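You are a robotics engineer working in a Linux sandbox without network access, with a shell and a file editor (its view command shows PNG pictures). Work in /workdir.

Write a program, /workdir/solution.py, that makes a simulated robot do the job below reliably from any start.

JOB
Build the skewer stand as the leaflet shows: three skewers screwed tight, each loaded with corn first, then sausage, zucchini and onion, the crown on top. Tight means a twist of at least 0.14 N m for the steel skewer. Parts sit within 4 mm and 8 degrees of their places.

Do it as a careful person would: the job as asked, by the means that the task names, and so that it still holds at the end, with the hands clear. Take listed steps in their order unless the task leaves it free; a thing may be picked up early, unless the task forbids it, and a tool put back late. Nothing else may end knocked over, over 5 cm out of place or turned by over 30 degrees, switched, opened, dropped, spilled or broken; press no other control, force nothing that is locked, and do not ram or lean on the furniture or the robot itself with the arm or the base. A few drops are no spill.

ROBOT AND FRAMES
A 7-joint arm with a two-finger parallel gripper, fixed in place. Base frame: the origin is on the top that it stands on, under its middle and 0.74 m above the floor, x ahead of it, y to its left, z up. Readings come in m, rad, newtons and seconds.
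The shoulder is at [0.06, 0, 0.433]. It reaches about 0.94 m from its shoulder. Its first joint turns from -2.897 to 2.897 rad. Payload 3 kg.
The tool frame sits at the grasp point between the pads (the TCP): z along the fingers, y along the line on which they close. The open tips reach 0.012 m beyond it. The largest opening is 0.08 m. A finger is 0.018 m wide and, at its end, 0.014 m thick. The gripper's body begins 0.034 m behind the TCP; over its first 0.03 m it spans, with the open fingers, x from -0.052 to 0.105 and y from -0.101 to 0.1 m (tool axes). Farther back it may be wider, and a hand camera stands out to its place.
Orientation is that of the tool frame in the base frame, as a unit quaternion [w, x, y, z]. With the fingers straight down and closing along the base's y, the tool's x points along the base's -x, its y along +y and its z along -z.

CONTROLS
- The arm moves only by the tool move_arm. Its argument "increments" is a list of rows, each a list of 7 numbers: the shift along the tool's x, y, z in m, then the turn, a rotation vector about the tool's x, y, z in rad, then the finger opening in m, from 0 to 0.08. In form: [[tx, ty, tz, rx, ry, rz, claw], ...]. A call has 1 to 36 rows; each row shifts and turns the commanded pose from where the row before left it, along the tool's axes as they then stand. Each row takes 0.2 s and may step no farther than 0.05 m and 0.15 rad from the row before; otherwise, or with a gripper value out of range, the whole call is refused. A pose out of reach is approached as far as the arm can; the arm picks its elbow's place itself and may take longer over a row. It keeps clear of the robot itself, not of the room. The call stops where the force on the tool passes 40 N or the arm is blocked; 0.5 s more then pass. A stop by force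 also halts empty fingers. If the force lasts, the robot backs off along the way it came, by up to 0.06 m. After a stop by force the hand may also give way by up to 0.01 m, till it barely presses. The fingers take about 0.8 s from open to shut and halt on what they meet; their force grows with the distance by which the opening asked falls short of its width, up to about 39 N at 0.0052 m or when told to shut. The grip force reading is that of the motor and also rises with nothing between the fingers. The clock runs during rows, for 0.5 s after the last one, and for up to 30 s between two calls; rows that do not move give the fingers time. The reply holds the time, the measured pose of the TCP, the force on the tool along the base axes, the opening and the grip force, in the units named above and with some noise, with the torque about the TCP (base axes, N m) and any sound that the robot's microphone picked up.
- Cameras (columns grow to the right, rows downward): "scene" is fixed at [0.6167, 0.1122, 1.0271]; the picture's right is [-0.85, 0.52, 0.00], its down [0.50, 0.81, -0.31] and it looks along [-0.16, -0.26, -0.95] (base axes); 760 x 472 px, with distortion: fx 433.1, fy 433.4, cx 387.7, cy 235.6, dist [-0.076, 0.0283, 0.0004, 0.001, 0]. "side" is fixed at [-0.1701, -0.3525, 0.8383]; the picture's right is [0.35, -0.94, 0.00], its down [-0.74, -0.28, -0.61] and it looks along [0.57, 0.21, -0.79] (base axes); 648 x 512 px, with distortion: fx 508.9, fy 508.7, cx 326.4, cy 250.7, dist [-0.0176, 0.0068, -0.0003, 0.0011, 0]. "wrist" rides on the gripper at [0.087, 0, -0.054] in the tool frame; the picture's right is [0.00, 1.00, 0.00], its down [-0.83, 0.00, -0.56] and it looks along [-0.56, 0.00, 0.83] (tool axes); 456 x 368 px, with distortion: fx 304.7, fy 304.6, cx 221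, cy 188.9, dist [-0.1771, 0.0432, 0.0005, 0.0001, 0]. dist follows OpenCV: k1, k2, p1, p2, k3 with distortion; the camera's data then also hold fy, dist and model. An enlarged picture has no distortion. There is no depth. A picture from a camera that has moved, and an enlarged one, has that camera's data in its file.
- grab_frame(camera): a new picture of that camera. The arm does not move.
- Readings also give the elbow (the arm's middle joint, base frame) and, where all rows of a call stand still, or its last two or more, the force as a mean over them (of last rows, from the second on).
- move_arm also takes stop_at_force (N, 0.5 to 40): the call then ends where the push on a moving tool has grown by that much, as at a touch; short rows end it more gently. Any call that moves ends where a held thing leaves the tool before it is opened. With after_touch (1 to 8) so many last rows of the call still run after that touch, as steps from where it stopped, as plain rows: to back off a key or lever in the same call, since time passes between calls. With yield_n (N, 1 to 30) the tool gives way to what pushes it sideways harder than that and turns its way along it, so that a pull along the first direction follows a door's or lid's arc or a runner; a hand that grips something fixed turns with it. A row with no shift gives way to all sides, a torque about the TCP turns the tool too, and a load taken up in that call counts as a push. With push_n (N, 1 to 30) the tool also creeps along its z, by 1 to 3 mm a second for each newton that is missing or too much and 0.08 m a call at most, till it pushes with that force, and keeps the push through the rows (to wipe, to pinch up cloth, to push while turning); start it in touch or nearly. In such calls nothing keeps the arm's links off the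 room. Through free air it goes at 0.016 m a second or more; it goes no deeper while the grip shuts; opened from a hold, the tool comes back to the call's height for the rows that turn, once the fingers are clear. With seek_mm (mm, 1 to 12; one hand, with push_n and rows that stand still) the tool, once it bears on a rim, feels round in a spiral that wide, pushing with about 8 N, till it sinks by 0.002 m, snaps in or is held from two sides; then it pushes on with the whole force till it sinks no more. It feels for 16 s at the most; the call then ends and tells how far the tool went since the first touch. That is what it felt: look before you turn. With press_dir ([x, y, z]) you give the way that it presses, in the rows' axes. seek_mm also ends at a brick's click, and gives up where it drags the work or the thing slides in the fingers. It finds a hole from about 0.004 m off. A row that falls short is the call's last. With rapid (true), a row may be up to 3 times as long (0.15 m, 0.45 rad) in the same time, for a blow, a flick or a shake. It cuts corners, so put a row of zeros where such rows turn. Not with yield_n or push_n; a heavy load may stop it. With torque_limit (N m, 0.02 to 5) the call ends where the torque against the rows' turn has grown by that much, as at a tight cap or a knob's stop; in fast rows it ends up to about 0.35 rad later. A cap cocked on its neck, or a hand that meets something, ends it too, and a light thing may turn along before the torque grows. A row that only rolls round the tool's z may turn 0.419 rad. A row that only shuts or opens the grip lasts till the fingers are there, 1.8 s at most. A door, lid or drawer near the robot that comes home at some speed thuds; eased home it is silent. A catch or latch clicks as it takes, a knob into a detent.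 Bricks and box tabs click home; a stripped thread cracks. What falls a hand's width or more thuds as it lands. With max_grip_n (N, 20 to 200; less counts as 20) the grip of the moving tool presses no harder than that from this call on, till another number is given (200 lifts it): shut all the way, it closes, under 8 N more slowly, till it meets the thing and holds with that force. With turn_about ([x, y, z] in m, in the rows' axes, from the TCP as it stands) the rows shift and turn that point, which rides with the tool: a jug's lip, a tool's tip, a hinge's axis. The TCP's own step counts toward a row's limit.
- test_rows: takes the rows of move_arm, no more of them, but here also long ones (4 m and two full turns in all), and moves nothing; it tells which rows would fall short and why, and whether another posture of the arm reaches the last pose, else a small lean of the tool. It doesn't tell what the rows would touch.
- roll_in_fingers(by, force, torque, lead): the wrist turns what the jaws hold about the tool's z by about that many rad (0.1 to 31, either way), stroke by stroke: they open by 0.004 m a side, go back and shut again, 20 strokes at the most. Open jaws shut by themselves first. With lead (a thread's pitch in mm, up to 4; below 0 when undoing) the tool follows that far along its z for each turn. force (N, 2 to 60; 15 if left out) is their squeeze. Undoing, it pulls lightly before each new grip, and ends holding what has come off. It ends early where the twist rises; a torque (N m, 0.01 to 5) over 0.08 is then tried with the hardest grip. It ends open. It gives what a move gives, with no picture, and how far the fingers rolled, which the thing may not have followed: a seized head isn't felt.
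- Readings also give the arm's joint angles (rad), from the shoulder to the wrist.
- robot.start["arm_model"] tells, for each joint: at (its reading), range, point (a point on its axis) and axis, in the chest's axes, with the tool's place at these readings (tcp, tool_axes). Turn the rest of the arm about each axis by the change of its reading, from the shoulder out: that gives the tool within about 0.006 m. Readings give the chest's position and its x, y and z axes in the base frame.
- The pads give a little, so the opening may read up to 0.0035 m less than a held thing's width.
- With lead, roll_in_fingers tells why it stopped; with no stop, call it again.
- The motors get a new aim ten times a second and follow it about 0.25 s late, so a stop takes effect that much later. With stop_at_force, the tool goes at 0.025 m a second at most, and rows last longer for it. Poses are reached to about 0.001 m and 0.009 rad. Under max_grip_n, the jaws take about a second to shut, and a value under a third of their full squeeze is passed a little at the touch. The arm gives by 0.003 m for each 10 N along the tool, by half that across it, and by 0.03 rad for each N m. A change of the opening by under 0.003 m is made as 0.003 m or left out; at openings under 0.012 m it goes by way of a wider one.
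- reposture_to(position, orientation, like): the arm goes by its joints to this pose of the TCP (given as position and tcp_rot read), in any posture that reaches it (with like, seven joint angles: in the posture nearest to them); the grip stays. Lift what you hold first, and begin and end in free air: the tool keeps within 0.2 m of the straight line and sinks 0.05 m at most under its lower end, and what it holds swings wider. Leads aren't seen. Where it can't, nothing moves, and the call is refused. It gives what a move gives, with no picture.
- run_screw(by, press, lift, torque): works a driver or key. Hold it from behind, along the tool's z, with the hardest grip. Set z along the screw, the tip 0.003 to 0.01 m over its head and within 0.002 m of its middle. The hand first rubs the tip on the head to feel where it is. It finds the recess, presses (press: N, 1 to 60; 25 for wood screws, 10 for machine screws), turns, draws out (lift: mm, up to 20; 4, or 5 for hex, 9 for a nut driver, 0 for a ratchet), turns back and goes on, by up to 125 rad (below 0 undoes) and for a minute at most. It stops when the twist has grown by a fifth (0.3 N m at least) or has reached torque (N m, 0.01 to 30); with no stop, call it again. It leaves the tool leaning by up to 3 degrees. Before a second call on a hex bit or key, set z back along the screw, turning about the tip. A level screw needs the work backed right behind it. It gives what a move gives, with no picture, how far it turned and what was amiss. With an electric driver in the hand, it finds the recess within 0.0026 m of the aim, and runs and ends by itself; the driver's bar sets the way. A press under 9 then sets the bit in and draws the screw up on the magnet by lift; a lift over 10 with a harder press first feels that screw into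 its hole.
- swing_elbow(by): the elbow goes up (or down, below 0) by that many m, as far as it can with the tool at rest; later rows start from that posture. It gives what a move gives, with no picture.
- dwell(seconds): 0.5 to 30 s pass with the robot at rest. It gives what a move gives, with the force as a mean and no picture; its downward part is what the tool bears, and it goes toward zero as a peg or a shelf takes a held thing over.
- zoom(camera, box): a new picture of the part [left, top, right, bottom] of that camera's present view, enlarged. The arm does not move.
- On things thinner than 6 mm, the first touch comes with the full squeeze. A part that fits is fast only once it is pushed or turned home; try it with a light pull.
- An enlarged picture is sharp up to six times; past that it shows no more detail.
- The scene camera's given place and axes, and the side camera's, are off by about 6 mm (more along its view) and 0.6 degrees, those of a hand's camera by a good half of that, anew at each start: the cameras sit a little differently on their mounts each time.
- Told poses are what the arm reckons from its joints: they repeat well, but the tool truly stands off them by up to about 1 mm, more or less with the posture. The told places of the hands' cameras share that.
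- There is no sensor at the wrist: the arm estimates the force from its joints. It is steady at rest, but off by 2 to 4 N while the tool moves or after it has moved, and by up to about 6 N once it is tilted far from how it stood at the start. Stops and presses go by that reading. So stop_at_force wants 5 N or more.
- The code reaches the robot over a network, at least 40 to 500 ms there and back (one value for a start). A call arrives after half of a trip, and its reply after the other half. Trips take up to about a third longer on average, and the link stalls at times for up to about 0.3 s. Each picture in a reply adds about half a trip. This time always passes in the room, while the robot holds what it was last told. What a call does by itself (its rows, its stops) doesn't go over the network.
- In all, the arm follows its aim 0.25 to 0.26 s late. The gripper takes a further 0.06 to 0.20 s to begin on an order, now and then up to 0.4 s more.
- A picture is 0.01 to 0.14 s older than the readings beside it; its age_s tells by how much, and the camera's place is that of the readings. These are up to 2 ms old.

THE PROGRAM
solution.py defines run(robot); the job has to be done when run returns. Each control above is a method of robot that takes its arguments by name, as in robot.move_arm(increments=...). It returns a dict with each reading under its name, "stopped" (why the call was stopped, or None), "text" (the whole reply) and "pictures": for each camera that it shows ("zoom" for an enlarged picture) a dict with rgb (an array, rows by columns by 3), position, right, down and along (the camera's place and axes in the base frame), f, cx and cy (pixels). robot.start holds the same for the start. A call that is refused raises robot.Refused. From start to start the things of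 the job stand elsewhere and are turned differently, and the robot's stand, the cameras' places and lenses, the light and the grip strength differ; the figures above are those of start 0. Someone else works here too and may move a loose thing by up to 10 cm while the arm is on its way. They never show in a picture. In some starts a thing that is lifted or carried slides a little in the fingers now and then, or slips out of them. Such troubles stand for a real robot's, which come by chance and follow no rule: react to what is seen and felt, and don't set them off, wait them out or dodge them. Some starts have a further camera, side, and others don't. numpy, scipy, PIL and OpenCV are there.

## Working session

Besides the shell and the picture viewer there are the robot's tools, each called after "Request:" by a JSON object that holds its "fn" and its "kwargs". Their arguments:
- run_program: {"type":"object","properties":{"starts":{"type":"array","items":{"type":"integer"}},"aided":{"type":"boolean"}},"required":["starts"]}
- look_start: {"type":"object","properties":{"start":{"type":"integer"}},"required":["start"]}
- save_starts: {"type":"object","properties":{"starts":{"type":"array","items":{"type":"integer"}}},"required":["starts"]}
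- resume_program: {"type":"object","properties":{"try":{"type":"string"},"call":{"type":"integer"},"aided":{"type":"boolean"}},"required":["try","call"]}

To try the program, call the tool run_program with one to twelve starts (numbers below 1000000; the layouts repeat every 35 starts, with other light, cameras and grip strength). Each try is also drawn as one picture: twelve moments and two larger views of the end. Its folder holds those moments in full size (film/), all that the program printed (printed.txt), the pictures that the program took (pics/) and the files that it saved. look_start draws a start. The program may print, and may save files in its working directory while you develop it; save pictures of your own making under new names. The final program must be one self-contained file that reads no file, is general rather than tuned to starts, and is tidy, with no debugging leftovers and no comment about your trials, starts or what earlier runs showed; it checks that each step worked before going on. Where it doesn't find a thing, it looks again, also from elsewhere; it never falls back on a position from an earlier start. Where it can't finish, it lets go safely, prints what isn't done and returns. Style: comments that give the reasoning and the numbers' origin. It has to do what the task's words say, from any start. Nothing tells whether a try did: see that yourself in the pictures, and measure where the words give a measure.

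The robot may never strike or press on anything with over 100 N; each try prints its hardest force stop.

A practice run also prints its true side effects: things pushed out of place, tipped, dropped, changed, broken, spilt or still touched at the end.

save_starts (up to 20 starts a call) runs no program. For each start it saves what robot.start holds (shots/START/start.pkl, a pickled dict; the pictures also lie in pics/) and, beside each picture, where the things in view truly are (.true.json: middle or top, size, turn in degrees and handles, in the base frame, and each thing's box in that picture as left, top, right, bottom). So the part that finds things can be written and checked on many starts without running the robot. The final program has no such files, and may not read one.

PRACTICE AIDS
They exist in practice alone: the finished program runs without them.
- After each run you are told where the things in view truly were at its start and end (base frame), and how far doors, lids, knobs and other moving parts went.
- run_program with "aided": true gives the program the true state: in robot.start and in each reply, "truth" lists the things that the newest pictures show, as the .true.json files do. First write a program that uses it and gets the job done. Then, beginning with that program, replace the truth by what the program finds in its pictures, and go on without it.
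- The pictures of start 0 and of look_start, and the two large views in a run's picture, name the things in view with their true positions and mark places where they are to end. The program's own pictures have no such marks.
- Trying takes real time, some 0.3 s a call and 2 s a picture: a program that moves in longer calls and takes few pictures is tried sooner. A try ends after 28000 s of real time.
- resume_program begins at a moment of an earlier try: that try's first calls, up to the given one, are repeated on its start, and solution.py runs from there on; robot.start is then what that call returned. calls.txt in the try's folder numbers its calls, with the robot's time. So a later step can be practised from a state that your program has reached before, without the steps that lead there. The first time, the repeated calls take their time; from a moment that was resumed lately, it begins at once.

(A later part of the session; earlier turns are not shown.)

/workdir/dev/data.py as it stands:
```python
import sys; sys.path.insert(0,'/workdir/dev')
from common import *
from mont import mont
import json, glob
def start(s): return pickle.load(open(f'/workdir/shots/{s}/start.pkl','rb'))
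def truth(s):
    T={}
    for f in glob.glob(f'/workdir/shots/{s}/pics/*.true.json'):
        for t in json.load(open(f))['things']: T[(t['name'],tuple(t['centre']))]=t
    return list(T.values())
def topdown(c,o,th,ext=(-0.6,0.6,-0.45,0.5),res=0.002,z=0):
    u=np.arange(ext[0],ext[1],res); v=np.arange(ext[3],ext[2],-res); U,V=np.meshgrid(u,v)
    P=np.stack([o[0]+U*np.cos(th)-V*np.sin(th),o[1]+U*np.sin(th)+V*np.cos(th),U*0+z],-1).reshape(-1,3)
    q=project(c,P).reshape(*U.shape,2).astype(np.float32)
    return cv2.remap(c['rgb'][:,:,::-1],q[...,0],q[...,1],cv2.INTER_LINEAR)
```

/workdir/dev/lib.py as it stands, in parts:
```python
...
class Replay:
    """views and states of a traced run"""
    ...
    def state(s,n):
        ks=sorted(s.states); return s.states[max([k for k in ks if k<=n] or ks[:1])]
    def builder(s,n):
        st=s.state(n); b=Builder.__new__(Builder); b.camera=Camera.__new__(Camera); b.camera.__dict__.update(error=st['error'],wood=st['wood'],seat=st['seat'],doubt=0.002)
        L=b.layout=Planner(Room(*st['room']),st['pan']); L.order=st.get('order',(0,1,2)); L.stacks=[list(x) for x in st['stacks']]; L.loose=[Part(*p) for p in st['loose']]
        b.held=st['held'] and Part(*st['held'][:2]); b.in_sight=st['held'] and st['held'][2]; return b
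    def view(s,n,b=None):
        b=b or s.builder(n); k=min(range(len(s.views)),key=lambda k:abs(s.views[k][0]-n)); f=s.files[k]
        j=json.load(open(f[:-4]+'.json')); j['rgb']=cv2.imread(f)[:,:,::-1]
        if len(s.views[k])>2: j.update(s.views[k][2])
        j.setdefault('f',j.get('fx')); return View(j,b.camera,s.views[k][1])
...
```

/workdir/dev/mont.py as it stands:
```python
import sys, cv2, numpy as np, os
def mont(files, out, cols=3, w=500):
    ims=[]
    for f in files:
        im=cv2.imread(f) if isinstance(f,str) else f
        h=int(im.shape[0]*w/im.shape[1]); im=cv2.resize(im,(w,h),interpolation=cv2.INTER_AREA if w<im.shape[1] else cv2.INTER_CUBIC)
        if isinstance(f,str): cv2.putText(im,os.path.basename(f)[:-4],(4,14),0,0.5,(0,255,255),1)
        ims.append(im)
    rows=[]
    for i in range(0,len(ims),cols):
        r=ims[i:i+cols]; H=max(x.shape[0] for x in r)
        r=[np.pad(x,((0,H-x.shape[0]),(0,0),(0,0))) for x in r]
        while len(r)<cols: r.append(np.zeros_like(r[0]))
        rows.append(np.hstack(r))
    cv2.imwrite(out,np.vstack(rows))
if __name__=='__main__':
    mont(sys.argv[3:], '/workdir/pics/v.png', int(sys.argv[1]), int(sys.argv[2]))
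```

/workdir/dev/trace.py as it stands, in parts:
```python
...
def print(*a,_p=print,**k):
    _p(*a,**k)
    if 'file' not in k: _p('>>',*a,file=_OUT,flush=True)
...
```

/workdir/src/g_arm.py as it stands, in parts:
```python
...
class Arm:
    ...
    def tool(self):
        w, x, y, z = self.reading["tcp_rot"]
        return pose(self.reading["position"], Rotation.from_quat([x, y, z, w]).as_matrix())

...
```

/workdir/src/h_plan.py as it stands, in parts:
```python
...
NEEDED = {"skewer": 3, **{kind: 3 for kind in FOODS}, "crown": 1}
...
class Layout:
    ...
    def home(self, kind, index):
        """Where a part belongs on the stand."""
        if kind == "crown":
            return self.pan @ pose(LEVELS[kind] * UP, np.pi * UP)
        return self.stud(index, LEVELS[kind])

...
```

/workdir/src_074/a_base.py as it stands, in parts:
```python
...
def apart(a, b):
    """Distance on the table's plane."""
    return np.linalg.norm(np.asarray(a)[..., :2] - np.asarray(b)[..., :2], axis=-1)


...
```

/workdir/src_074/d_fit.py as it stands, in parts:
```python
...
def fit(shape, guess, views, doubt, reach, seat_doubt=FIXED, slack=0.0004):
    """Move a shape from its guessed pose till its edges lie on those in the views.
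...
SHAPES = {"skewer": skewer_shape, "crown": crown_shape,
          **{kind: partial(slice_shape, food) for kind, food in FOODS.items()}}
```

```bash
cd /workdir && cat dev/cover.py dev/e42.py dev/trace.py dev/lib.py dev/mk.py dev/sub.py; ls dev; ls
```

```text
from lib import *
import time
FLOOR=0.0075
def solid(kind):
    f=FOODS[kind]; return np.vstack([circle(r,z,24) for r in (f.radius,f.radius/2) for z in np.linspace(0,f.height,4)])
def samples(n,seed=0):
    rng=np.random.default_rng(seed); out=[]
    while len(out)<n:
        s=int(rng.integers(35)); kind=list(FOODS)[rng.integers(4)]; f=FOODS[kind]; k=list(FOODS).index(kind); idx=int(rng.integers(3))
        mode=['rim','flat','lean','top'][len(out)%4]
        L=true_layout(s); below=['skewer']+list(FOODS)[:k]
        L.stacks=[below+[kind]*(i<idx) for i in range(3)]
        keep=[]; cnt={}
        for p in L.loose:
            cnt[p.kind]=cnt.get(p.kind,0)+1
            if cnt[p.kind]<=L.missing(p.kind)-(p.kind==kind): keep.append(p)
        L.loose=keep
        for _ in range(200):
            a=rng.uniform(0,TURN); r=0.085*np.sqrt(rng.uniform()); c=L.pan[:3,3]+r*level(a)
            if mode=='rim': M=pose(c+(FLOOR+f.radius)*UP,np.pi/2*level(rng.uniform(0,TURN)))
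            elif mode=='flat': M=pose(c+(FLOOR+f.height/2)*UP)
            elif mode=='lean':
                if not 0.08-f.radius<r<0.078: continue
                t=np.arctan(0.012/(0.08-r+f.radius)); M=pose(c+(FLOOR+f.radius*np.sin(t))*UP,-t*np.cross(UP,level(a)))@pose(f.height/2*UP)
            else:
                if k==0: mode='flat'; continue
                if r>0.015: continue
                M=pose(c+(LEVELS[kind]+f.height/2+0.001)*UP)
                if kind!='onion' : M=pose(c+(LEVELS['sausage']+f.height/2+0.001)*UP)
            P=M@pose(-f.height/2*UP); pts=place(P,solid(kind))
            if mode!='lean' and (apart(pts,L.pan[:3,3])[pts[:,2]<PAN_HEIGHT]>0.08).any(): continue
            if any((b.distance(pts)<0).any() for p in L.built() for (m,rad,h) in drums(p.kind) for b in [type('B',(),{'distance':lambda s,q,p=p,rad=rad,h=h:np.maximum(apart(q,p.spot)-rad,abs(q[:,2]-p.spot[2]-h/2)-h/2)})()]): continue
            out.append((s,mode,L,Part(kind,P),r)); break
    return out
if __name__=='__main__':
    res={}; t0=time.time()
    for s,mode,L,p,r in samples(int(sys.argv[1])):
        P=L.plan_pick_up(p,from_polar(bearing(p.spot),0.4,0.3,0.5))
        res.setdefault(mode,[]).append(bool(P))
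        if not P or len(sys.argv)>2: print(s,mode,p.kind,[len(x) for x in L.stacks],'r %.3f'%r,'ang %.0f'%(np.degrees(heading(place(inverse(L.pan),p.spot)))%120),P and 'gap %.3f'%P[0].gap,flush=True)
    print({m:(sum(v),len(v)) for m,v in res.items()},time.time()-t0)
# practice rig: each part of the kinds in DROP is let go once somewhere on its way
DROP={('skewer',3),('skewer',2),('corn',3),('sausage',2),('zucchini',1),('onion',2),('corn',1),('onion',3),('crown',1)}; _dropped=set(); _lower=Handler.lower_onto
def _drop_first(self,plan,deep):
    key=(self.held.kind,self.layout.missing(self.held.kind))
    if key in DROP and key not in _dropped:
        _dropped.add(key); rng=np.random.default_rng(int(abs(self.layout.pan[0,3])*1e6)+len(_dropped))
        path=self.layout.route(self.arm.tool,plan.path[-1],0.01,self.held).path
        steps=[s for a,b in zip([self.arm.tool,*path],path) for s in straight(a,b)]
        high=[k for k,s in enumerate(steps) if s[2,3]>(0.25 if self.held.kind=='skewer' else 0.12)] or [len(steps)-1]; k=int(rng.choice(high))
        self.arm.opening=0.08; self.arm.send(self.arm.rows(steps[:k+3],None,[0.0]*k+[0.08]*3))
        raise Setback('dropped on purpose at %d of %d'%(k,len(steps)))
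    return _lower(self,plan,deep)
Handler.lower_onto=_drop_first
def _run(robot):
    b=Builder(robot)
    for name,step in b.steps().items():
        if 'tighten' in name: continue
        if not b.persist(name,step,b.recover): print('FAILED',name); break
    else: print('done')
TRIES=4
# dev only: prints what the job does, and the truth beside it when aided
import time as _time, traceback as _tb, pickle
np.set_printoptions(precision=4,suppress=True,linewidth=200)
_KIND={'corn wheel':'corn','sausage slice':'sausage','zucchini slice':'zucchini','onion slice':'onion','steel skewer':'skewer','skewer crown':'crown','skewer pan':'pan'}
class _Spy:
    def __init__(s,r): s.r=r; s.start=r.start; s.Refused=r.Refused; s.n=0; s.t=0; s.truth=r.start.get('truth')
    def __getattr__(s,name):
        f=getattr(s.r,name)
        def g(**k):
            s.n+=1
            try: o=f(**k)
            except s.Refused as e:
                _FULL.append((name,k,str(e))); raise
            s.t=o.get('time',s.t); _FULL.append((name,k,_lean(o)))
            if o.get('truth'): s.truth=o['truth']
            _CALLS.append((s.n,s.t,name,*[o.get(k) for k in ('position','tcp_rot','joint angles','wrist_force','wrist_torque','opening','stopped','truth')]))
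            heard=[l for l in o['text'].split('\n') if l.startswith('heard')]
            if o.get('stopped') or heard: _say(s,'  !',(o.get('stopped') or '').split(';')[0].replace('the force on the tool changed by as much as was asked','touch')[:150],*heard,'z',o['position'][2],'F',o['wrist_force'])
            return o
        return g
_OUT=open('trace.txt','w'); _CALLS=[]; _FULL=[]
def _lean(o): return {k:({c:{a:b for a,b in p.items() if a!='rgb'} for c,p in v.items()} if k=='pictures' else v) for k,v in o.items() if k!='truth'}
def _say(r,*a): print('%d/%.0f'%(r.n,r.t),*a,file=_OUT,flush=True)
def print(*a,_p=print,**k):
    _p(*a,**k)
    if 'file' not in k: _p('>>',*a,file=_OUT,flush=True)
def _near(r,kind,p):
    c=[t for t in (r.truth or []) if _KIND.get(t['name'])==kind]
    if not c: return ''
    t=min(c,key=lambda t:np.linalg.norm(np.array(t['centre'])-p)); return 'true-est %s tilt %s'%(((np.array(t['centre'])-p)*1e3).round(1),t['tilt'])
def _mid(kind,P): return place(P,(0.0105,0,0.017) if kind=='crown' else (0,0,(FOODS[kind].height if kind in FOODS else 0.156)/2))
def _wrap(cls,name,after,before=None):
    f=getattr(cls,name)
    def g(self,*a,**k):
        if before: before(self,*a,**k)
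        o=f(self,*a,**k)
        if after: after(self,o,*a,**k)
        return o
    setattr(cls,name,g)
_VIEWS=[]
_ri=Room.__init__
def _rinit(s,corner,leaflet,board): _ri(s,corner,leaflet,board); s.frames=(leaflet,board)
Room.__init__=_rinit
def _looked(s,v): (_VIEWS.append((s.robot.n,v.opening,dict(position=v.told[:3,3],right=v.told[:3,0],down=v.told[:3,1],along=v.told[:3,2]))),_keep(s))
_wrap(Scout,'look',_looked)
def _state(s):
    L=s.layout
    return dict(error=s.camera.error,wood=s.camera.wood,seat=s.camera.seat,room=(L.room.corner,*L.room.frames),pan=L.pan,order=L.order,stacks=[list(x) for x in L.stacks],loose=[(p.kind,p.pose,p.belief) for p in L.loose],held=s.held and (s.held.kind,s.held.pose,s.in_sight))
_STATES={}
def _keep(s):
    if s.layout: _STATES[s.robot.n]=_state(s)
def _surveyed(s,o):
    _say(s.robot,'surveyed; seat',(s.camera.error[:3,3]*1e3).round(1),'pan',s.layout.pan[:2,3],_near(s.robot,'pan',place(s.layout.pan,(0.0117,0,0.013))),{k:[round(float(p.belief),1) for p in s.layout.loose if p.kind==k] for k in NEEDED})
_wrap(Scout,'survey',_surveyed)
_wrap(Scout,'locate',lambda s,o,part,views:(len(views)>1 or not o) and _say(s.robot,'  locate',len(views),part.kind,o,part.spot.round(3),'tilt %.0f'%np.degrees(tilt(part.pose)),_near(s.robot,part.kind,_mid(part.kind,part.pose))))
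_wrap(Handler,'close_in',lambda s,p,part,*a:_say(s.robot,'  plan gap %.0f lean %.2f r %.2f twist %.0f q3 %.2f'%(p.gap*1e3,np.pi-tilt(p.path[0]),apart(part.spot,SHOULDER),np.degrees(polar(p.path[0])[3]),s.arm.reading['joint angles'][2])))
def _cg(s,view):
    _keep(s); P=view.tool@s.held.pose; now=s.measure_held(view,s.in_sight,0.002); d=inverse(s.in_sight)@now.pose
    _say(s.robot,'  held o',s.arm.reading['opening'],'ref-est',((s.in_sight-s.held.pose)[:3,3]*1e3).round(1),'now-ref',((now.pose-s.in_sight)[:3,3]*1e3).round(1),'%.1f deg s%.2f'%(np.degrees(np.linalg.norm(rotation_vector(d))),now.support),_near(s.robot,s.held.kind,_mid(s.held.kind,P)))
_wrap(Handler,'check_grip',None,_cg)
_wrap(Scout,'locate_pan',lambda s,o,v:apart(s._pan[:3,3],s.layout.pan[:3,3])>0.0006 and _say(s.robot,'  pan moved',((s.layout.pan-s._pan)[:2,3]*1e3).round(1),'%.2f deg'%np.degrees(rotation_vector(s.layout.pan@inverse(s._pan))[2])),lambda s,v:setattr(s,'_pan',s.layout.pan))
_wrap(Scout,'follow_pan',lambda s,o,**k:_say(s.robot,'  follow_pan',((s.layout.pan-s._pan0)[:2,3]*1e3).round(1),'%.2f deg'%np.degrees(rotation_vector(s.layout.pan@inverse(s._pan0))[2]),_near(s.robot,'pan',place(s.layout.pan,(0.0117,0,0.013)))),lambda s,**k:setattr(s,'_pan0',s.layout.pan))
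def _st(a,o,point,target): a._aim=(point,target); a._off=(place(a.tool,point)-target)[:2]
_wrap(Arm,'steer',_st)
_wrap(Arm,'sink',lambda a,o,*x,**k:k and hasattr(a,'_off') and _say(a.robot,'  sink off',(a._off*1e3).round(1),'->',((place(a.tool,a._aim[0])-a._aim[1])[:2]*1e3).round(1),'z %.4f'%place(a.tool,a._aim[0])[2]))
_wrap(Arm,'swing_to',None,lambda a,g:a.robot.n>40 and _say(a.robot,'  reposture from',np.round(a.reading['joint angles'],2)))
for _n in ('screw_on','tighten','load','set_down'):
    _wrap(Builder,_n,None,lambda s,*a,_n=_n:(_keep(s),_say(s.robot,_n.upper(),*a)))
def _tr(s,index,*a): _say(s.robot,'  skewer',[(t['centre'][2],t['yaw'],t['tilt']) for t in (s.robot.truth or []) if t['name']=='steel skewer' and apart(t['centre'],s.layout.stud(index)[:3,3])<0.02])
_wrap(Builder,'screw_on',lambda s,o,i:_tr(s,i)); _wrap(Builder,'tighten',lambda s,o,i:(_tr(s,i),))
_wrap(Builder,'wrench',lambda s,o,*a:_say(s.robot,'  twist %.2f'%o,_CALLS[-4][8]))
_wrap(Scout,'in_place',lambda s,o,part:_say(s.robot,'  in_place',o,'looks',sum(v[0]>s._n0 for v in _VIEWS),_near(s.robot,part.kind,_mid(part.kind,part.pose))),lambda s,p:setattr(s,'_n0',s.robot.n))
def _sw(a):
    out=unit(Posture(a.tool[None]).wrist[0]-SHOULDER); left,e=unit(np.cross(UP,out)),a.reading['elbow']-SHOULDER
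    return np.arctan2(e@left,e@np.cross(out,left))
_wrap(Arm,'lift_elbow',lambda a,o:abs(a._s[0])>0.2 and _say(a.robot,'  elbow %.2f -> %.2f q3 %.2f'%(a._s[0],_sw(a),a.reading['joint angles'][2]),((a.tool-a._s[1])[:3,3]*1e3).round(1)),lambda a:setattr(a,'_s',(_sw(a),a.tool)))
_wrap(Planner,'best_pull',lambda s,o,part,like:print('pull',part.kind,o))
_wrap(Planner,'plan_draw',lambda s,o,like:o and print('draw',o[0].work,o[0].gap))
_run=run
def run(robot):
    spy=_Spy(robot); t0=_time.time()
    try: _run(spy)
    except Exception: print(_tb.format_exc())
    finally:
        _say(spy,'END real %.0f cpu %.0f'%(_time.time()-t0,_time.process_time())); pickle.dump((_STATES,_VIEWS,_CALLS),open('states.pkl','wb')); pickle.dump((_lean(robot.start),_FULL),open('full.pkl','wb'))
_wrap(Scout,'examine',lambda s,o,kind,m:_say(s.robot,'  examine',kind,m.round(3),o and (o.spot.round(3),'tilt %.0f'%np.degrees(tilt(o.pose)),_near(s.robot,kind,_mid(kind,o.pose)))))
_FALLEN=[]
def _fell(s,f): _FALLEN.append((_state(s),f.kind,f.pose)); pickle.dump(_FALLEN,open('fallen.pkl','wb'))
_wrap(Handler,'stand_up',None,_fell)
_wrap(Handler,'reach_down',lambda s,p,plans,what:'fallen' in what and _say(s.robot,'  pick up gap %.0f lean %.2f later %.2f'%(p.gap*1e3,np.pi-tilt(p.path[0]),np.pi-tilt(p.work))))
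import sys, glob, pickle, json
sys.path.insert(0,'/workdir/dev')
exec(''.join(open(f).read() for f in sorted(glob.glob('/workdir/src/[a-y]_*.py'))))
_ri=Room.__init__
def _rinit(s,corner,leaflet,board): _ri(s,corner,leaflet,board); s.frames=(leaflet,board)
Room.__init__=_rinit
from mont import mont
from data import truth
np.set_printoptions(precision=4,suppress=True,linewidth=200)
def surveys(only=None):
    out={}
    for f in sorted(glob.glob('/workdir/runs/01[34]_start*/log.pkl')):
        s=int(f.split('start')[1].split('/')[0])
        if only and s not in only: continue
        log,st=pickle.load(open(f,'rb')); cam=Camera(st)
        out[s]=[View(c,cam,0.08) for l,c,t in log]
    return out
def bgr(v,s=1,gam=0.8):
    return cv2.resize((255*(v.rgb[:,:,::-1]/255.)**gam).astype(np.uint8),None,fx=s,fy=s,interpolation=cv2.INTER_CUBIC)
def dots(im,q,s=1,col=(0,0,255),r=0):
    for p in q: cv2.circle(im,tuple(np.round((p+0.5)*s-0.5).astype(int)),r,col,-1)
def show(L,cols,w): mont(L,'/workdir/pics/v.png',cols,w)
KIND={'corn wheel':'corn','sausage slice':'sausage','zucchini slice':'zucchini','onion slice':'onion','steel skewer':'skewer','skewer crown':'crown','skewer pan':'pan'}
def true_pose(t,room=None):
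    k=KIND[t['name']]; c=np.array(t['centre']); yaw=np.radians(t['yaw'])
    if k=='pan': return pose(c*[1,1,0],(yaw-np.pi/2)*UP)@pose((-0.0117,0,0))
    if k=='crown': return pose(c-0.017*UP,(yaw+np.pi/2)*UP)@pose((-0.0105,0,0))
    P=pose(c)
    if t['tilt']>3 and room is not None and k in FOODS:
        l=place(inverse(room.frames[1]),c); d=np.r_[l[:2]-BOARD[0,:2],BOARD[1,:2]-l[:2]]; i=d.argmin()
        out=room.corner[:3,:3]@[[-1,0,0],[0,-1,0],[1,0,0],[0,1,0]][i]
        P=pose(c,np.cross(UP,out)*np.radians(t['tilt']))
    return P@pose(-(FOODS[k].height if k in FOODS else SKEWER_LENGTH)/2*UP)
def true_layout(s):
    room=Room(*pickle.load(open('/workdir/dev/rooms.pkl','rb'))[s]); T=[t for t in truth(s) if t['name'] in KIND]
    lay=Planner(room,[true_pose(t) for t in T if t['name']=='skewer pan'][0])
    lay.loose=[Part(KIND[t['name']],true_pose(t,room)) for t in T if t['name']!='skewer pan']
    return lay
def load(run):
    d=glob.glob(f'/workdir/runs/{run}')[0]; log,st=pickle.load(open(d+'/log.pkl','rb')); cam=Camera(st)
    files=[f for f in sorted(glob.glob(d+'/pics/*_wrist.png'),key=lambda f:int(f.split('/')[-1].split('_')[0])) if '/000_' not in f]
    assert len(files)>=len(log),(len(files),len(log))
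    for e,f in zip(log,files):
        e['file']=f; e['view']=View(dict(e['pic'],rgb=cv2.imread(f)[:,:,::-1]),cam,e['opening'])
    return log,st,cam
def offsets(shape,frame,v,reach=0.002):
    """rows: body xyz, along xyz, outward offset (m), clear, for the points in view"""
    E=shape(place(inverse(frame),v.eye)); tagged=[]
    p=Probe(v,shape,frame,reach); o,c=p.peaks()
    return np.c_[E[p.use,:6],o,c]
def calibrated(run,s):
    log,st,cam=load(run); lay=true_layout(s); cam.wood=wood_colour([e['view'] for e in log[:7]])
    V=[e['view'] for e in log if e['tag'].startswith('pan')]
    f=fit(pan_shape,lay.pan,V,(0.003,0.003,0,0,0,0.03),0.012,seat_doubt=(0.003,0.003,0.007,0.006,0.006,0.006))
    f=fit(pan_shape,f.pose,V,(0.001,0.001,0,0,0,0.01),0.003,seat_doubt=(0.002,0.002,0.002,0.004,0.004,0.004))
    cam.doubt=0.002
    for e in log: e['view']=View(dict(e['pic'],rgb=cv2.imread(e['file'])[:,:,::-1]),cam,e['opening'])
    return log,cam,f.pose
def crop(v,P,size,pts=None,n=380,gam=0.7):
    q=v.pixels(P); h=size*v.focal[0]/np.linalg.norm(P-v.eye)/2; k=2*h/n
    M=np.array([[k,0,q[0]-h],[0,k,q[1]-h]]); im=cv2.warpAffine(bgr(v,1,gam),M,(n,n),flags=cv2.INTER_CUBIC|cv2.WARP_INVERSE_MAP)
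    if pts is not None:
        for p in (v.pixels(pts)-q+h)/k: cv2.circle(im,tuple(np.round(p).astype(int).clip(-999,999)),1,(0,0,255),-1)
    return im
def drawn(v,shape,frame,size,z=0.012,**k): return crop(v,place(frame,(0,0,z)),size,place(frame,shape(place(inverse(frame),v.eye))[:,:3]),**k)
def quick(s):
    """the calibrated views of run 016, from the stored calibration"""
    log,st,cam=load(f'016_start{s}'); cam.error,cam.wood,pan=pickle.load(open('/workdir/dev/cal.pkl','rb'))[s]; cam.doubt=0.002
    for e in log: e['view']=View(dict(e['pic'],rgb=cv2.imread(e['file'])[:,:,::-1]),cam,e['opening'])
    return log,cam,pan
class Replay:
    """views and states of a traced run"""
    def __init__(s,run):
        s.dir=glob.glob(f'/workdir/runs/{run}')[0]; d=pickle.load(open(s.dir+'/states.pkl','rb')); s.states,s.views=d[:2]; s.calls=d[2] if len(d)>2 else None
        s.files=[f for f in sorted(glob.glob(s.dir+'/pics/*_wrist.png'),key=lambda f:int(f.split('/')[-1].split('_')[0])) if '/000_' not in f]
    def state(s,n):
        ks=sorted(s.states); return s.states[max([k for k in ks if k<=n] or ks[:1])]
    def builder(s,n):
        st=s.state(n); b=Builder.__new__(Builder); b.camera=Camera.__new__(Camera); b.camera.__dict__.update(error=st['error'],wood=st['wood'],seat=st['seat'],doubt=0.002)
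        L=b.layout=Planner(Room(*st['room']),st['pan']); L.order=st.get('order',(0,1,2)); L.stacks=[list(x) for x in st['stacks']]; L.loose=[Part(*p) for p in st['loose']]
        b.held=st['held'] and Part(*st['held'][:2]); b.in_sight=st['held'] and st['held'][2]; return b
    def view(s,n,b=None):
        b=b or s.builder(n); k=min(range(len(s.views)),key=lambda k:abs(s.views[k][0]-n)); f=s.files[k]
        j=json.load(open(f[:-4]+'.json')); j['rgb']=cv2.imread(f)[:,:,::-1]
        if len(s.views[k])>2: j.update(s.views[k][2])
        j.setdefault('f',j.get('fx')); return View(j,b.camera,s.views[k][1])
def masked(v): im=bgr(v); im[v.open==0]=im[v.open==0]//2+np.uint8([60,0,0]); return im
def true_at(R,n,room):
    """true parts at call n of an aided run (the newest truth that lists them)"""
    T=next((c[10] for c in R.calls if c[0]>=n and c[10]),None)
    return [Part(KIND[t['name']],true_pose(t,room)) for t in T or [] if t['name'] in KIND and t['name']!='skewer pan']
def fk(s,q):
    """joint points and axes in the base frame"""
    m=pickle.load(open(f'/workdir/shots/{s}/start.pkl','rb'))['arm_model']; T=pose((0,0,0.433)); pts=[];axs=[]
    for k in range(7):
        p,a=np.array(m['point'][k]),unit(np.array(m['axis'][k])); pts.append(place(T,p)); axs.append(T[:3,:3]@a)
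        T=T@pose(p,a*(q[k]-m['at'][k]))@pose(-p)
    return np.array(pts),np.array(axs),T@pose(m['tcp'],np.transpose(m['tool_axes']))
def tool_of(c): w,x,y,z=c[4]; return pose(c[3],Rotation.from_quat([x,y,z,w]).as_matrix())
# builds solution.py = src + the given dev files
import sys,glob
src=''.join(open(f).read() for f in sorted(glob.glob('/workdir/src/[a-y]_*.py')))
for f in sys.argv[1:]: src+='\n'+open(f).read()
open('/workdir/solution.py','w').write(src)
def sub(p,*pairs):
    p='/workdir/'+p; s=open(p).read()
    for a,b in zip(pairs[::2],pairs[1::2]):
        if isinstance(a,tuple):
            i=s.index(a[0]); j=s.index(a[1],i) if a[1] else len(s); s=s[:i]+b+s[j:]
        else:
            assert a in s,(p,a); s=s.replace(a,b)
    open(p,'w').write(s)
aid.py
ba0.py
brief.sh
c0.py
cal.pkl
common.py
cont.json
cont.py
corners.pkl
cover.py
data.py
dims.py
drops.txt
e1.py
e10.py
e11.py
e12.py
e13.py
e14.py
e15.py
e16.py
e17.py
e18.py
e19.py
e2.py
e20.py
e21.py
e22.py
e3.py
e4.py
e40.json
e40.py
e41.py
e42.py
e5.py
e6.py
e7.py
e8.py
e9.py
hand.py
lib.py
loc.pkl
mk.py
mont.py
names.py
only_skewers.py
others.pkl
plans.pkl
replay.py
rig.py
rooms.pkl
rooms_old.pkl
sub.py
sv.py
t0.py
t1.py
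t10.py
t100.py
t101.py
t102.py
t103.py
t104.py
t105.py
t106.py
t107.py
t108.py
t109.py
t11.py
t110.py
t111.py
t112.py
t113.py
t12.py
t120.py
t121.py
t122.py
t123.py
t124.py
t125.py
t126.py
t13.py
t130.py
t131.py
t132.py
t133.py
t134.py
t135.py
t136.py
t14.py
t140.py
t141.py
t142.py
t15.py
t16.py
t17.py
t18.py
t19.py
t2.py
t20.py
t21.py
t22.py
t23.py
t24.py
t25.py
t26.py
t27.py
t28.py
t29.py
t3.py
t30.py
t31.py
t32.py
t33.py
t34.py
t35.py
t4.py
t40.py
t41.py
t42.py
t43.py
t44.py
t45.py
t46.py
t47.py
t48.py
t5.py
t50.py
t51.py
t52.py
t53.py
t54.py
t55.py
t56.py
t57.py
t58.py
t59.py
t6.py
t60.py
t61.py
t62.py
t63.py
t64.py
t65.py
t66.py
t67.py
t68.py
t69.py
t7.py
t70.py
t71.py
t72.py
t73.py
t74.py
t75.py
t76.py
t77.py
t78.py
t8.py
t80.py
t81.py
t82.py
t83.py
t84.py
t85.py
t86.py
t87.py
t88.py
t89.py
t8b.py
t9.py
t90.py
t91.py
t91b.py
t92.py
t93.py
t94.py
t95.py
t96.py
t97.py
t98.py
t99.py
tight.sh
trace.py
yawlog.py
dev
new_073
pics
runs
shots
solution.py
src
src_022
src_027
src_035
src_046
src_058
src_059
src_064x
src_069
src_071
src_073
src_074
src_old073
start0
trace.txt
```

```bash
cd /workdir && cat src/a_base.py src/e_spot.py
```

```text
"""Build the skewer stand that the leaflet shows.

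Three steel skewers are screwed onto the studs of a pan. Each then gets corn, sausage, zucchini and
onion, and the crown goes over the three tips.

Only the hand camera is used. It surveys the table, is calibrated on the pan, and looks again just
before a part is taken, just before it is put on, and after. Every way of the hand is checked against a
model of the room and of all parts. A step that goes wrong raises a Setback: the hand gets clear, looks
for what has slipped or been moved, and the step begins anew.

Lengths are in m and angles in rad; a pose is a 4 x 4 matrix. Sizes and colours are measured in
calibrated pictures, unless a comment names the job or the robot's description as their origin.
"""
from collections import namedtuple
from contextlib import suppress
from copy import copy
from functools import cache, partial
from itertools import chain, combinations, permutations, product, repeat

import cv2
import numpy as np
from scipy.spatial import cKDTree
from scipy.spatial.transform import Rotation

# ------------------------------------------------------------------------------------------- geometry

UP = np.array([0.0, 0.0, 1.0])
TURN = 2 * np.pi


def pose(position=(0, 0, 0), turn=(0, 0, 0)):
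    """A pose from a position and either a rotation vector or a matrix of axes."""
    result = np.eye(4)
    result[:3, :3] = turn if np.ndim(turn) == 2 else Rotation.from_rotvec(turn).as_matrix()
    result[:3, 3] = position
    return result


def place(frame, points):
    return np.asarray(points) @ frame[:3, :3].T + frame[:3, 3]


def inverse(frame):
    return pose(-frame[:3, 3] @ frame[:3, :3], frame[:3, :3].T)


def shifted(frame, by):
    return pose(by) @ frame


def rotation_vector(frame):
    return Rotation.from_matrix(frame[:3, :3]).as_rotvec()


def tilt(frame):
    """The angle between a frame's z axis and the vertical."""
    return np.arccos(np.clip(frame[2, 2], -1, 1))


def unit(vectors):
    return vectors / (np.linalg.norm(vectors, axis=-1, keepdims=True) + 1e-12)


def dot(a, b):
    return (a * b).sum(-1, keepdims=True)


def heading(vector):
    return np.arctan2(vector[1], vector[0])


def level(angle):
    """The level unit vector with this heading."""
    return np.stack([np.cos(angle), np.sin(angle), np.zeros_like(angle)], -1)


def wrap(angle):
    return (angle + np.pi) % TURN - np.pi


def apart(a, b):
    """Distance on the table's plane."""
    return np.linalg.norm(np.asarray(a)[..., :2] - np.asarray(b)[..., :2], axis=-1)


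def circle(radius, height, count=48, centre=(0, 0, 0)):
    return radius * level(np.arange(count) * TURN / count) + height * UP + centre


def line(start, end, step):
    count = int(np.ceil(np.linalg.norm(np.subtract(end, start)) / step)) + 1
    return np.linspace(start, end, count)


def square(centre, half, cell, height):
    """Points of a level square, as rows by columns by 3."""
    steps = np.arange(-half, half + cell / 2, cell)
    x, y = np.meshgrid(steps + centre[0], steps + centre[1])
    return np.stack([x, y, np.full_like(x, height)], -1)


def ramp(value, low, high):
    """0 at low, 1 at high and straight between."""
    return np.clip((value - low) / (high - low), 0, 1)


# ------------------------------------------------------------------------------------- spotting parts

# A view is read on a level square at the height of a part's top. There the part has its true size
# and is round, wherever it appears in the picture.
CELL = 0.0015  # a pixel, seen from 0.45
Sighting = namedtuple("Sighting", "score pose")


def ring_mean(layer, inner, outer, cell=CELL):
    """For each cell of a square, the layer's mean over a ring round it."""
    distance = apart(square((0, 0), np.ceil(outer / cell) * cell, cell, 0), (0, 0))
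    kernel = ramp(distance, outer + cell / 2, outer - cell / 2)
    if inner:
        kernel *= ramp(distance, inner - cell / 2, inner + cell / 2)
    return cv2.filter2D(layer.astype(np.float32), -1, kernel / kernel.sum(), borderType=cv2.BORDER_CONSTANT)


def summits(score, points, least, spacing, cell=CELL):
    """The scores and places where a score peaks above least, best first."""
    size = 2 * int(spacing / cell) + 1
    score = score.astype(np.float32)
    tops = (score >= cv2.dilate(score, np.ones((size, size)))) & (score > least)
    return sorted(zip(score[tops], points[tops]), key=lambda top: -top[0])


def likeness(tones, colour):
    """How well tones fit a colour: 1 within its ranges, and falling off as far as the grain spreads."""
    warm = tones.warm - tones.warm.clip(*colour.warm)
    pink = tones.pink - tones.pink.clip(*colour.pink)
    return tones.seen * np.exp(-0.5 * ((warm / 0.19) ** 2 + (pink / 0.115) ** 2))


def steel(tones):
    """Bare metal mirrors the ceiling, so it is far cooler than wood."""
    return tones.seen * ramp(tones.warm, -0.25, -0.45)


def iron(tones, scene):
    """The pan is as cool as steel, but far darker than most of a scene."""
    usual = np.percentile(scene.bright[scene.seen], 75) if scene.seen.any() else 0
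    return steel(tones) * ramp(tones.bright, usual - 0.3, usual - 0.6)


def spot_slices(kind, view, centre, half):
    """Slices lying flat: a disc of the cut face's colour with a dark hole, which jar lids lack."""
    food = FOODS[kind]
    inner = 0.014 if kind == "corn" else 0.006  # corn has a pale core
    outer, height = food.radius - 0.004, food.height + BOARD_HEIGHT / 2  # on the table or on the board
    points = square(centre, half, CELL, height)
    tones = view.tones(points)
    hole = ring_mean(tones.bright, 0.006, 0.009) - ring_mean(tones.bright, 0, 0.003)
    score = ring_mean(likeness(tones, food.cut), inner, outer) * hole.clip(0, 1)
    for _, point in summits(score, points, 0.08, 0.012):
        # Edges and print pass that test on average; a slice passes it on all of eight sides.
        middle, rim, face = (view.tones(circle(radius, 0, count, point))
                             for radius, count in ((0.002, 8), (0.0075, 32), ((inner + outer) / 2, 32)))
        depth = rim.bright.reshape(8, -1).mean(1).min() - middle.bright.mean()
        sides = np.sort(likeness(face, food.cut).reshape(8, -1).mean(1))
        value = rim.seen.all() * ramp(depth, 0.03, 0.25) * (sides.mean() + sides[1]) / 2
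        yield Sighting(value, pose(point - height * UP))


def spot_skewers(view, centre, half):
    """Standing skewers: the foot's top is a small cool disc, not as pink as onion, with wood all round."""
    points = square(centre, half, CELL, FOOT_HEIGHT)
    tones = view.tones(points)
    step = ring_mean(tones.warm, 0.016, 0.021) - ring_mean(tones.warm, 0.005, 0.012)
    score = ring_mean(steel(tones), 0.005, 0.012) * ramp(step, 0.1, 0.7)
    score *= ramp(ring_mean(steel(tones), 0.017, 0.022), 0.5, 0.15)
    score *= ramp(ring_mean(tones.pink, 0.005, 0.012), 0.4, 0.25) * (ring_mean(tones.seen, 0, 0.018) > 0.9)
    for value, point in summits(score, points, 0.2, 0.015):
        yield Sighting(value, pose(point - FOOT_HEIGHT * UP))


def spot_crown(view, centre, half):
    """A red knob with three steel arms. A sausage is less pink, an onion's skin pinker and cooler."""
    points = square(centre, half, CELL, 0.03)
    tones = view.tones(points)
    red = tones.seen * ramp(tones.pink, 0.35, 0.52) * ramp(tones.pink - tones.warm, 0.9, 0.68)
    score = ring_mean(red, 0, 0.007) - ring_mean(red, 0.016, 0.022)
    score *= ring_mean(tones.seen, 0, 0.018) > 0.9  # half a knob would give a wrong middle and heading
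    angles = np.radians(np.arange(0, 360, 3))
    spokes = level(angles)[:, None] * np.linspace(0.018, 0.036, 8)[:, None]
    for _, point in summits(score, points, 0.3, 0.015):
        around = view.tones(spokes + [*point[:2], RING_HEIGHT])
        arms = (steel(around) + 0.4 * ~around.seen).mean(1).reshape(3, -1).mean(0)
        contrast = arms - np.roll(arms, len(arms) // 2)  # against the gaps between the arms
        contrast = (contrast + np.roll(contrast, 1) + np.roll(contrast, -1)) / 3
        yield Sighting(contrast.max(), pose([*point[:2], 0], angles[contrast.argmax()] * UP))


def spot_pan(view, centre, half):
    """A large, dark, colourless disc with a handle."""
    cell = 2 * CELL
    points = square(centre, half, cell, PAN_HEIGHT)
    tones = view.tones(points)
    dark = iron(tones, tones)
    score = ring_mean(dark, 0.068, 0.082, cell) - ring_mean(dark, 0.089, 0.103, cell)
    angles = np.radians(np.arange(0, 360, 2))
    handle = np.array(list(product(np.linspace(0.09, 0.104, 4), np.linspace(-0.018, 0.018, 9), [-0.003])))
    for value, point in summits(score, points, 0.45, 0.05, cell):
        handles = np.array([place(pose(point, angle * UP), handle) for angle in angles])
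        match = iron(view.tones(handles), tones).mean(1)
        yield Sighting(value * match.max(), pose(point - PAN_HEIGHT * UP, angles[match.argmax()] * UP))


SPOTTERS = {"pan": spot_pan, "skewer": spot_skewers, "crown": spot_crown,
            **{kind: partial(spot_slices, kind) for kind in FOODS}}


def spot(view, kind, centre, half, least=0.3):
    """Upright parts of a kind that the view shows in a square round a place, best first."""
    found = (one for one in SPOTTERS[kind](view, centre, half) if one.score >= least)
    return sorted(found, key=lambda one: -one.score)


def spot_askew(view, kind, room):
    """Middles of what may be a fallen part: a patch of a slice's skin, or a foot of steel."""
    cell, radius = 2 * CELL, FOODS[kind].radius if kind in FOODS else FOOT_RADIUS
    points = square(*view.footprint(), cell, radius)
    tones = view.tones(points)
    layer = likeness(tones, FOODS[kind].skin) if kind in FOODS else steel(tones) * (1 - iron(tones, tones))
    score = ring_mean(layer, 0, radius, cell) - 2 * ring_mean(layer, radius + 0.006, radius + 0.012, cell)
    return [point for _, point in summits(score, points, 0.2, 0.03, cell)
            if room.shows(view.eye, point) and (kind in FOODS or room.shows_steel(point))
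            and room.distance(line(point, point + 0.05 * UP, 0.05)).min() > 0.012]


def slice_match(food, view, middles, axes):
    """For guessed poses of a slice: how much of it a view would show, and how much of that fits."""
    outward = np.tile(circle(1, 0, 18), (4, 1))
    steps = np.repeat([[-3], [-1], [1], [3]], 18, 0)
    # Four rings on the skin and two on each face; all these points stand for about the same area.
    skin = food.radius * outward + steps / 8 * food.height * UP
    faces = food.radius * (0.55 + 0.1 * abs(steps)) * outward + np.sign(steps) * food.height / 2 * UP
    points = np.vstack([skin, faces]) @ axes + middles
    normals = np.vstack([outward, np.sign(steps) * UP]) @ axes
    tones = view.tones(points)
    area = tones.seen * dot(unit(view.eye - points), normals)[..., 0].clip(0)
    on_skin = np.arange(points.shape[1]) < len(skin)
    match = np.where(on_skin, likeness(tones, food.skin), likeness(tones, food.cut))
    return area.sum(1), (area * match).sum(1)


def skewer_match(room, view, middles, axes):
    """The same for a toppled skewer: its upper side is cooler or brighter than what lies on both sides."""
    heights = np.r_[np.repeat([0.004, 0.014], 3), np.linspace(0.026, 0.15, 16)][:, None]
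    offsets = np.r_[[-0.006, 0, 0.006] * 2, np.zeros(16)][:, None]  # six points on the foot, then the rod
    radii = np.where(heights < FOOT_HEIGHT, FOOT_RADIUS, ROD_RADIUS)
    points = middles + (heights - FOOT_HEIGHT / 2) * axes[:, 2:]
    across = unit(np.cross(axes[:, 2:], view.eye - middles))
    left, right = (view.tones(points + side * (radii + 0.0035) * across) for side in (-1, 1))
    inside = view.tones(points + offsets * across + 0.8 * radii * UP)
    step = np.maximum(np.minimum(left.warm, right.warm) - inside.warm,
                      0.5 * (inside.bright - np.maximum(left.bright, right.bright)))
    seen = left.seen & inside.seen & right.seen & room.shows_steel(points)
    return seen.sum(1), (seen * (points[..., 2] > 0) * ramp(step, 0, 0.3)).sum(1)


def fit_askew(kind, middle, views, room):
    """The pose of a slice or a skewer that may lie any way, from guesses ever closer round the best."""
    match = partial(slice_match, FOODS[kind]) if kind in FOODS else partial(skewer_match, room)
    neutral = 0.5 if kind in FOODS else 0.2  # a point that fits less than this counts against a guess
    best, random = np.tile([*middle, 0, 0], (20, 1)), np.random.default_rng(0)
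    for shift, turn in zip((0.004, 0.005, 0.004, 0.003, 0.0015, 0.0007), (1.1, 0.4, 0.15, 0.07, 0.04, 0.02)):
        scatter = random.normal(size=(200, *best.shape)) * (shift, shift, shift, turn, turn)
        guesses = np.vstack([best, *(best + scatter)])
        axes = Rotation.from_rotvec(np.pad(guesses[:, 3:], ((0, 0), (0, 1)))).as_matrix().transpose(0, 2, 1)
        shown, right = np.sum([match(view, guesses[:, None, :3], axes) for view in views], 0)
        order = np.argsort(neutral * shown - right)
        best, winner = guesses[order[:len(best)]], order[0]
    frame = pose(best[0, :3], axes[winner].T)
    if kind in FOODS and tilt(frame) > np.pi / 2:  # its faces are alike
        frame = frame @ FINGERS_DOWN
    return Fit(frame @ pose(-top_of(kind) / 2 * UP), right[winner] / max(shown[winner], 1), shown[winner])


def fallen_pose(kind, middle, views, room):
    """The pose of a slice or a skewer that lies or stands about here, or None if the views show none."""
    found = fit_askew(kind, middle, views, room)
    if kind == "skewer":
        doubt = (0.007, 0.007, 0.008, 0, 0, 0)  # it may stand on the table, in the pan or on a stud
        standing = fit(skewer_shape, pose((*middle[:2], 0.008)), views, doubt, 0.02)
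        if standing.support > 0.7 and standing.count > 90:
            return standing.pose
    elif found.support > 0.55 and tilt(found.pose) < 0.7:  # face up, its edges tell more than its colours
        found = fit(SHAPES[kind], found.pose, views, (0.003, 0.003, 0.003, 0.15, 0.15, 0), 0.008)
        return found.pose if found.support > 0.5 else None
    # A real part fits by 0.8 or more. Any bright edge looks much like a thin rod, so that must fit best.
    return found.pose if found.support > (0.7 if kind in FOODS else 0.78) and found.count > 35 else None
```

```bash
cd /workdir/dev && cat > t150.py <<'EOF'
from lib import *
neg=[];pos=[]
for run in sorted(glob.glob('/workdir/runs/075_start*')):
    name=run.split('/')[-1]; R=Replay(name)
    for n,op,*_ in R.views:
        st=R.state(n)
        if st['held'] or not all(st['stacks']) or n<60: continue
        b=R.builder(n); v=R.view(n,b)
        if apart(v.tool[:3,3],b.layout.pan[:3,3])>0.12: continue
        for i,s in enumerate(b.layout.stacks):
            if len(s)>=5 and i!=2 or len(s)==6: continue
            kind=list(NEEDED)[len(s)]; P=b.layout.home(kind,i)
            f=fit(SHAPES[kind],P,[v],(0.0006,0.0006,0.004,0.02,0.02,0),0.004)
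            ok=f.support>0.6 and f.count>=24 and abs(f.pose-P)[2,3]<0.004
            neg.append((f.support*(f.count>=24),ok,name,n,kind,i))
neg.sort(key=lambda e:-e[0]); print(len(neg)); [print(e) for e in neg[:14]]
EOF
OMP_NUM_THREADS=1 timeout 550 python3 t150.py
```

```text
820
(np.float64(0.6280487804878049), np.True_, '075_start174', 665, 'crown', 2)
(np.float64(0.6219512195121951), np.True_, '075_start174', 670, 'crown', 2)
(np.float64(0.6196319018404908), np.True_, '075_start173', 538, 'crown', 2)
(np.float64(0.588957055214724), np.False_, '075_start158', 602, 'crown', 2)
(np.float64(0.5766871165644172), np.False_, '075_start174', 658, 'crown', 2)
(np.float64(0.5670731707317073), np.False_, '075_start174', 635, 'crown', 2)
(np.float64(0.558282208588957), np.False_, '075_start174', 674, 'crown', 2)
(np.float64(0.5570469798657718), np.False_, '075_start165', 548, 'crown', 2)
(np.float64(0.5521472392638037), np.False_, '075_start174', 661, 'crown', 2)
(np.float64(0.55), np.False_, '075_start174', 652, 'crown', 2)
(np.float64(0.5487804878048781), np.False_, '075_start174', 667, 'crown', 2)
(np.float64(0.5471698113207547), np.False_, '075_start166', 557, 'crown', 2)
(np.float64(0.5432098765432098), np.False_, '075_start170', 578, 'crown', 2)
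(np.float64(0.5398773006134969), np.False_, '075_start177', 578, 'crown', 2)
```

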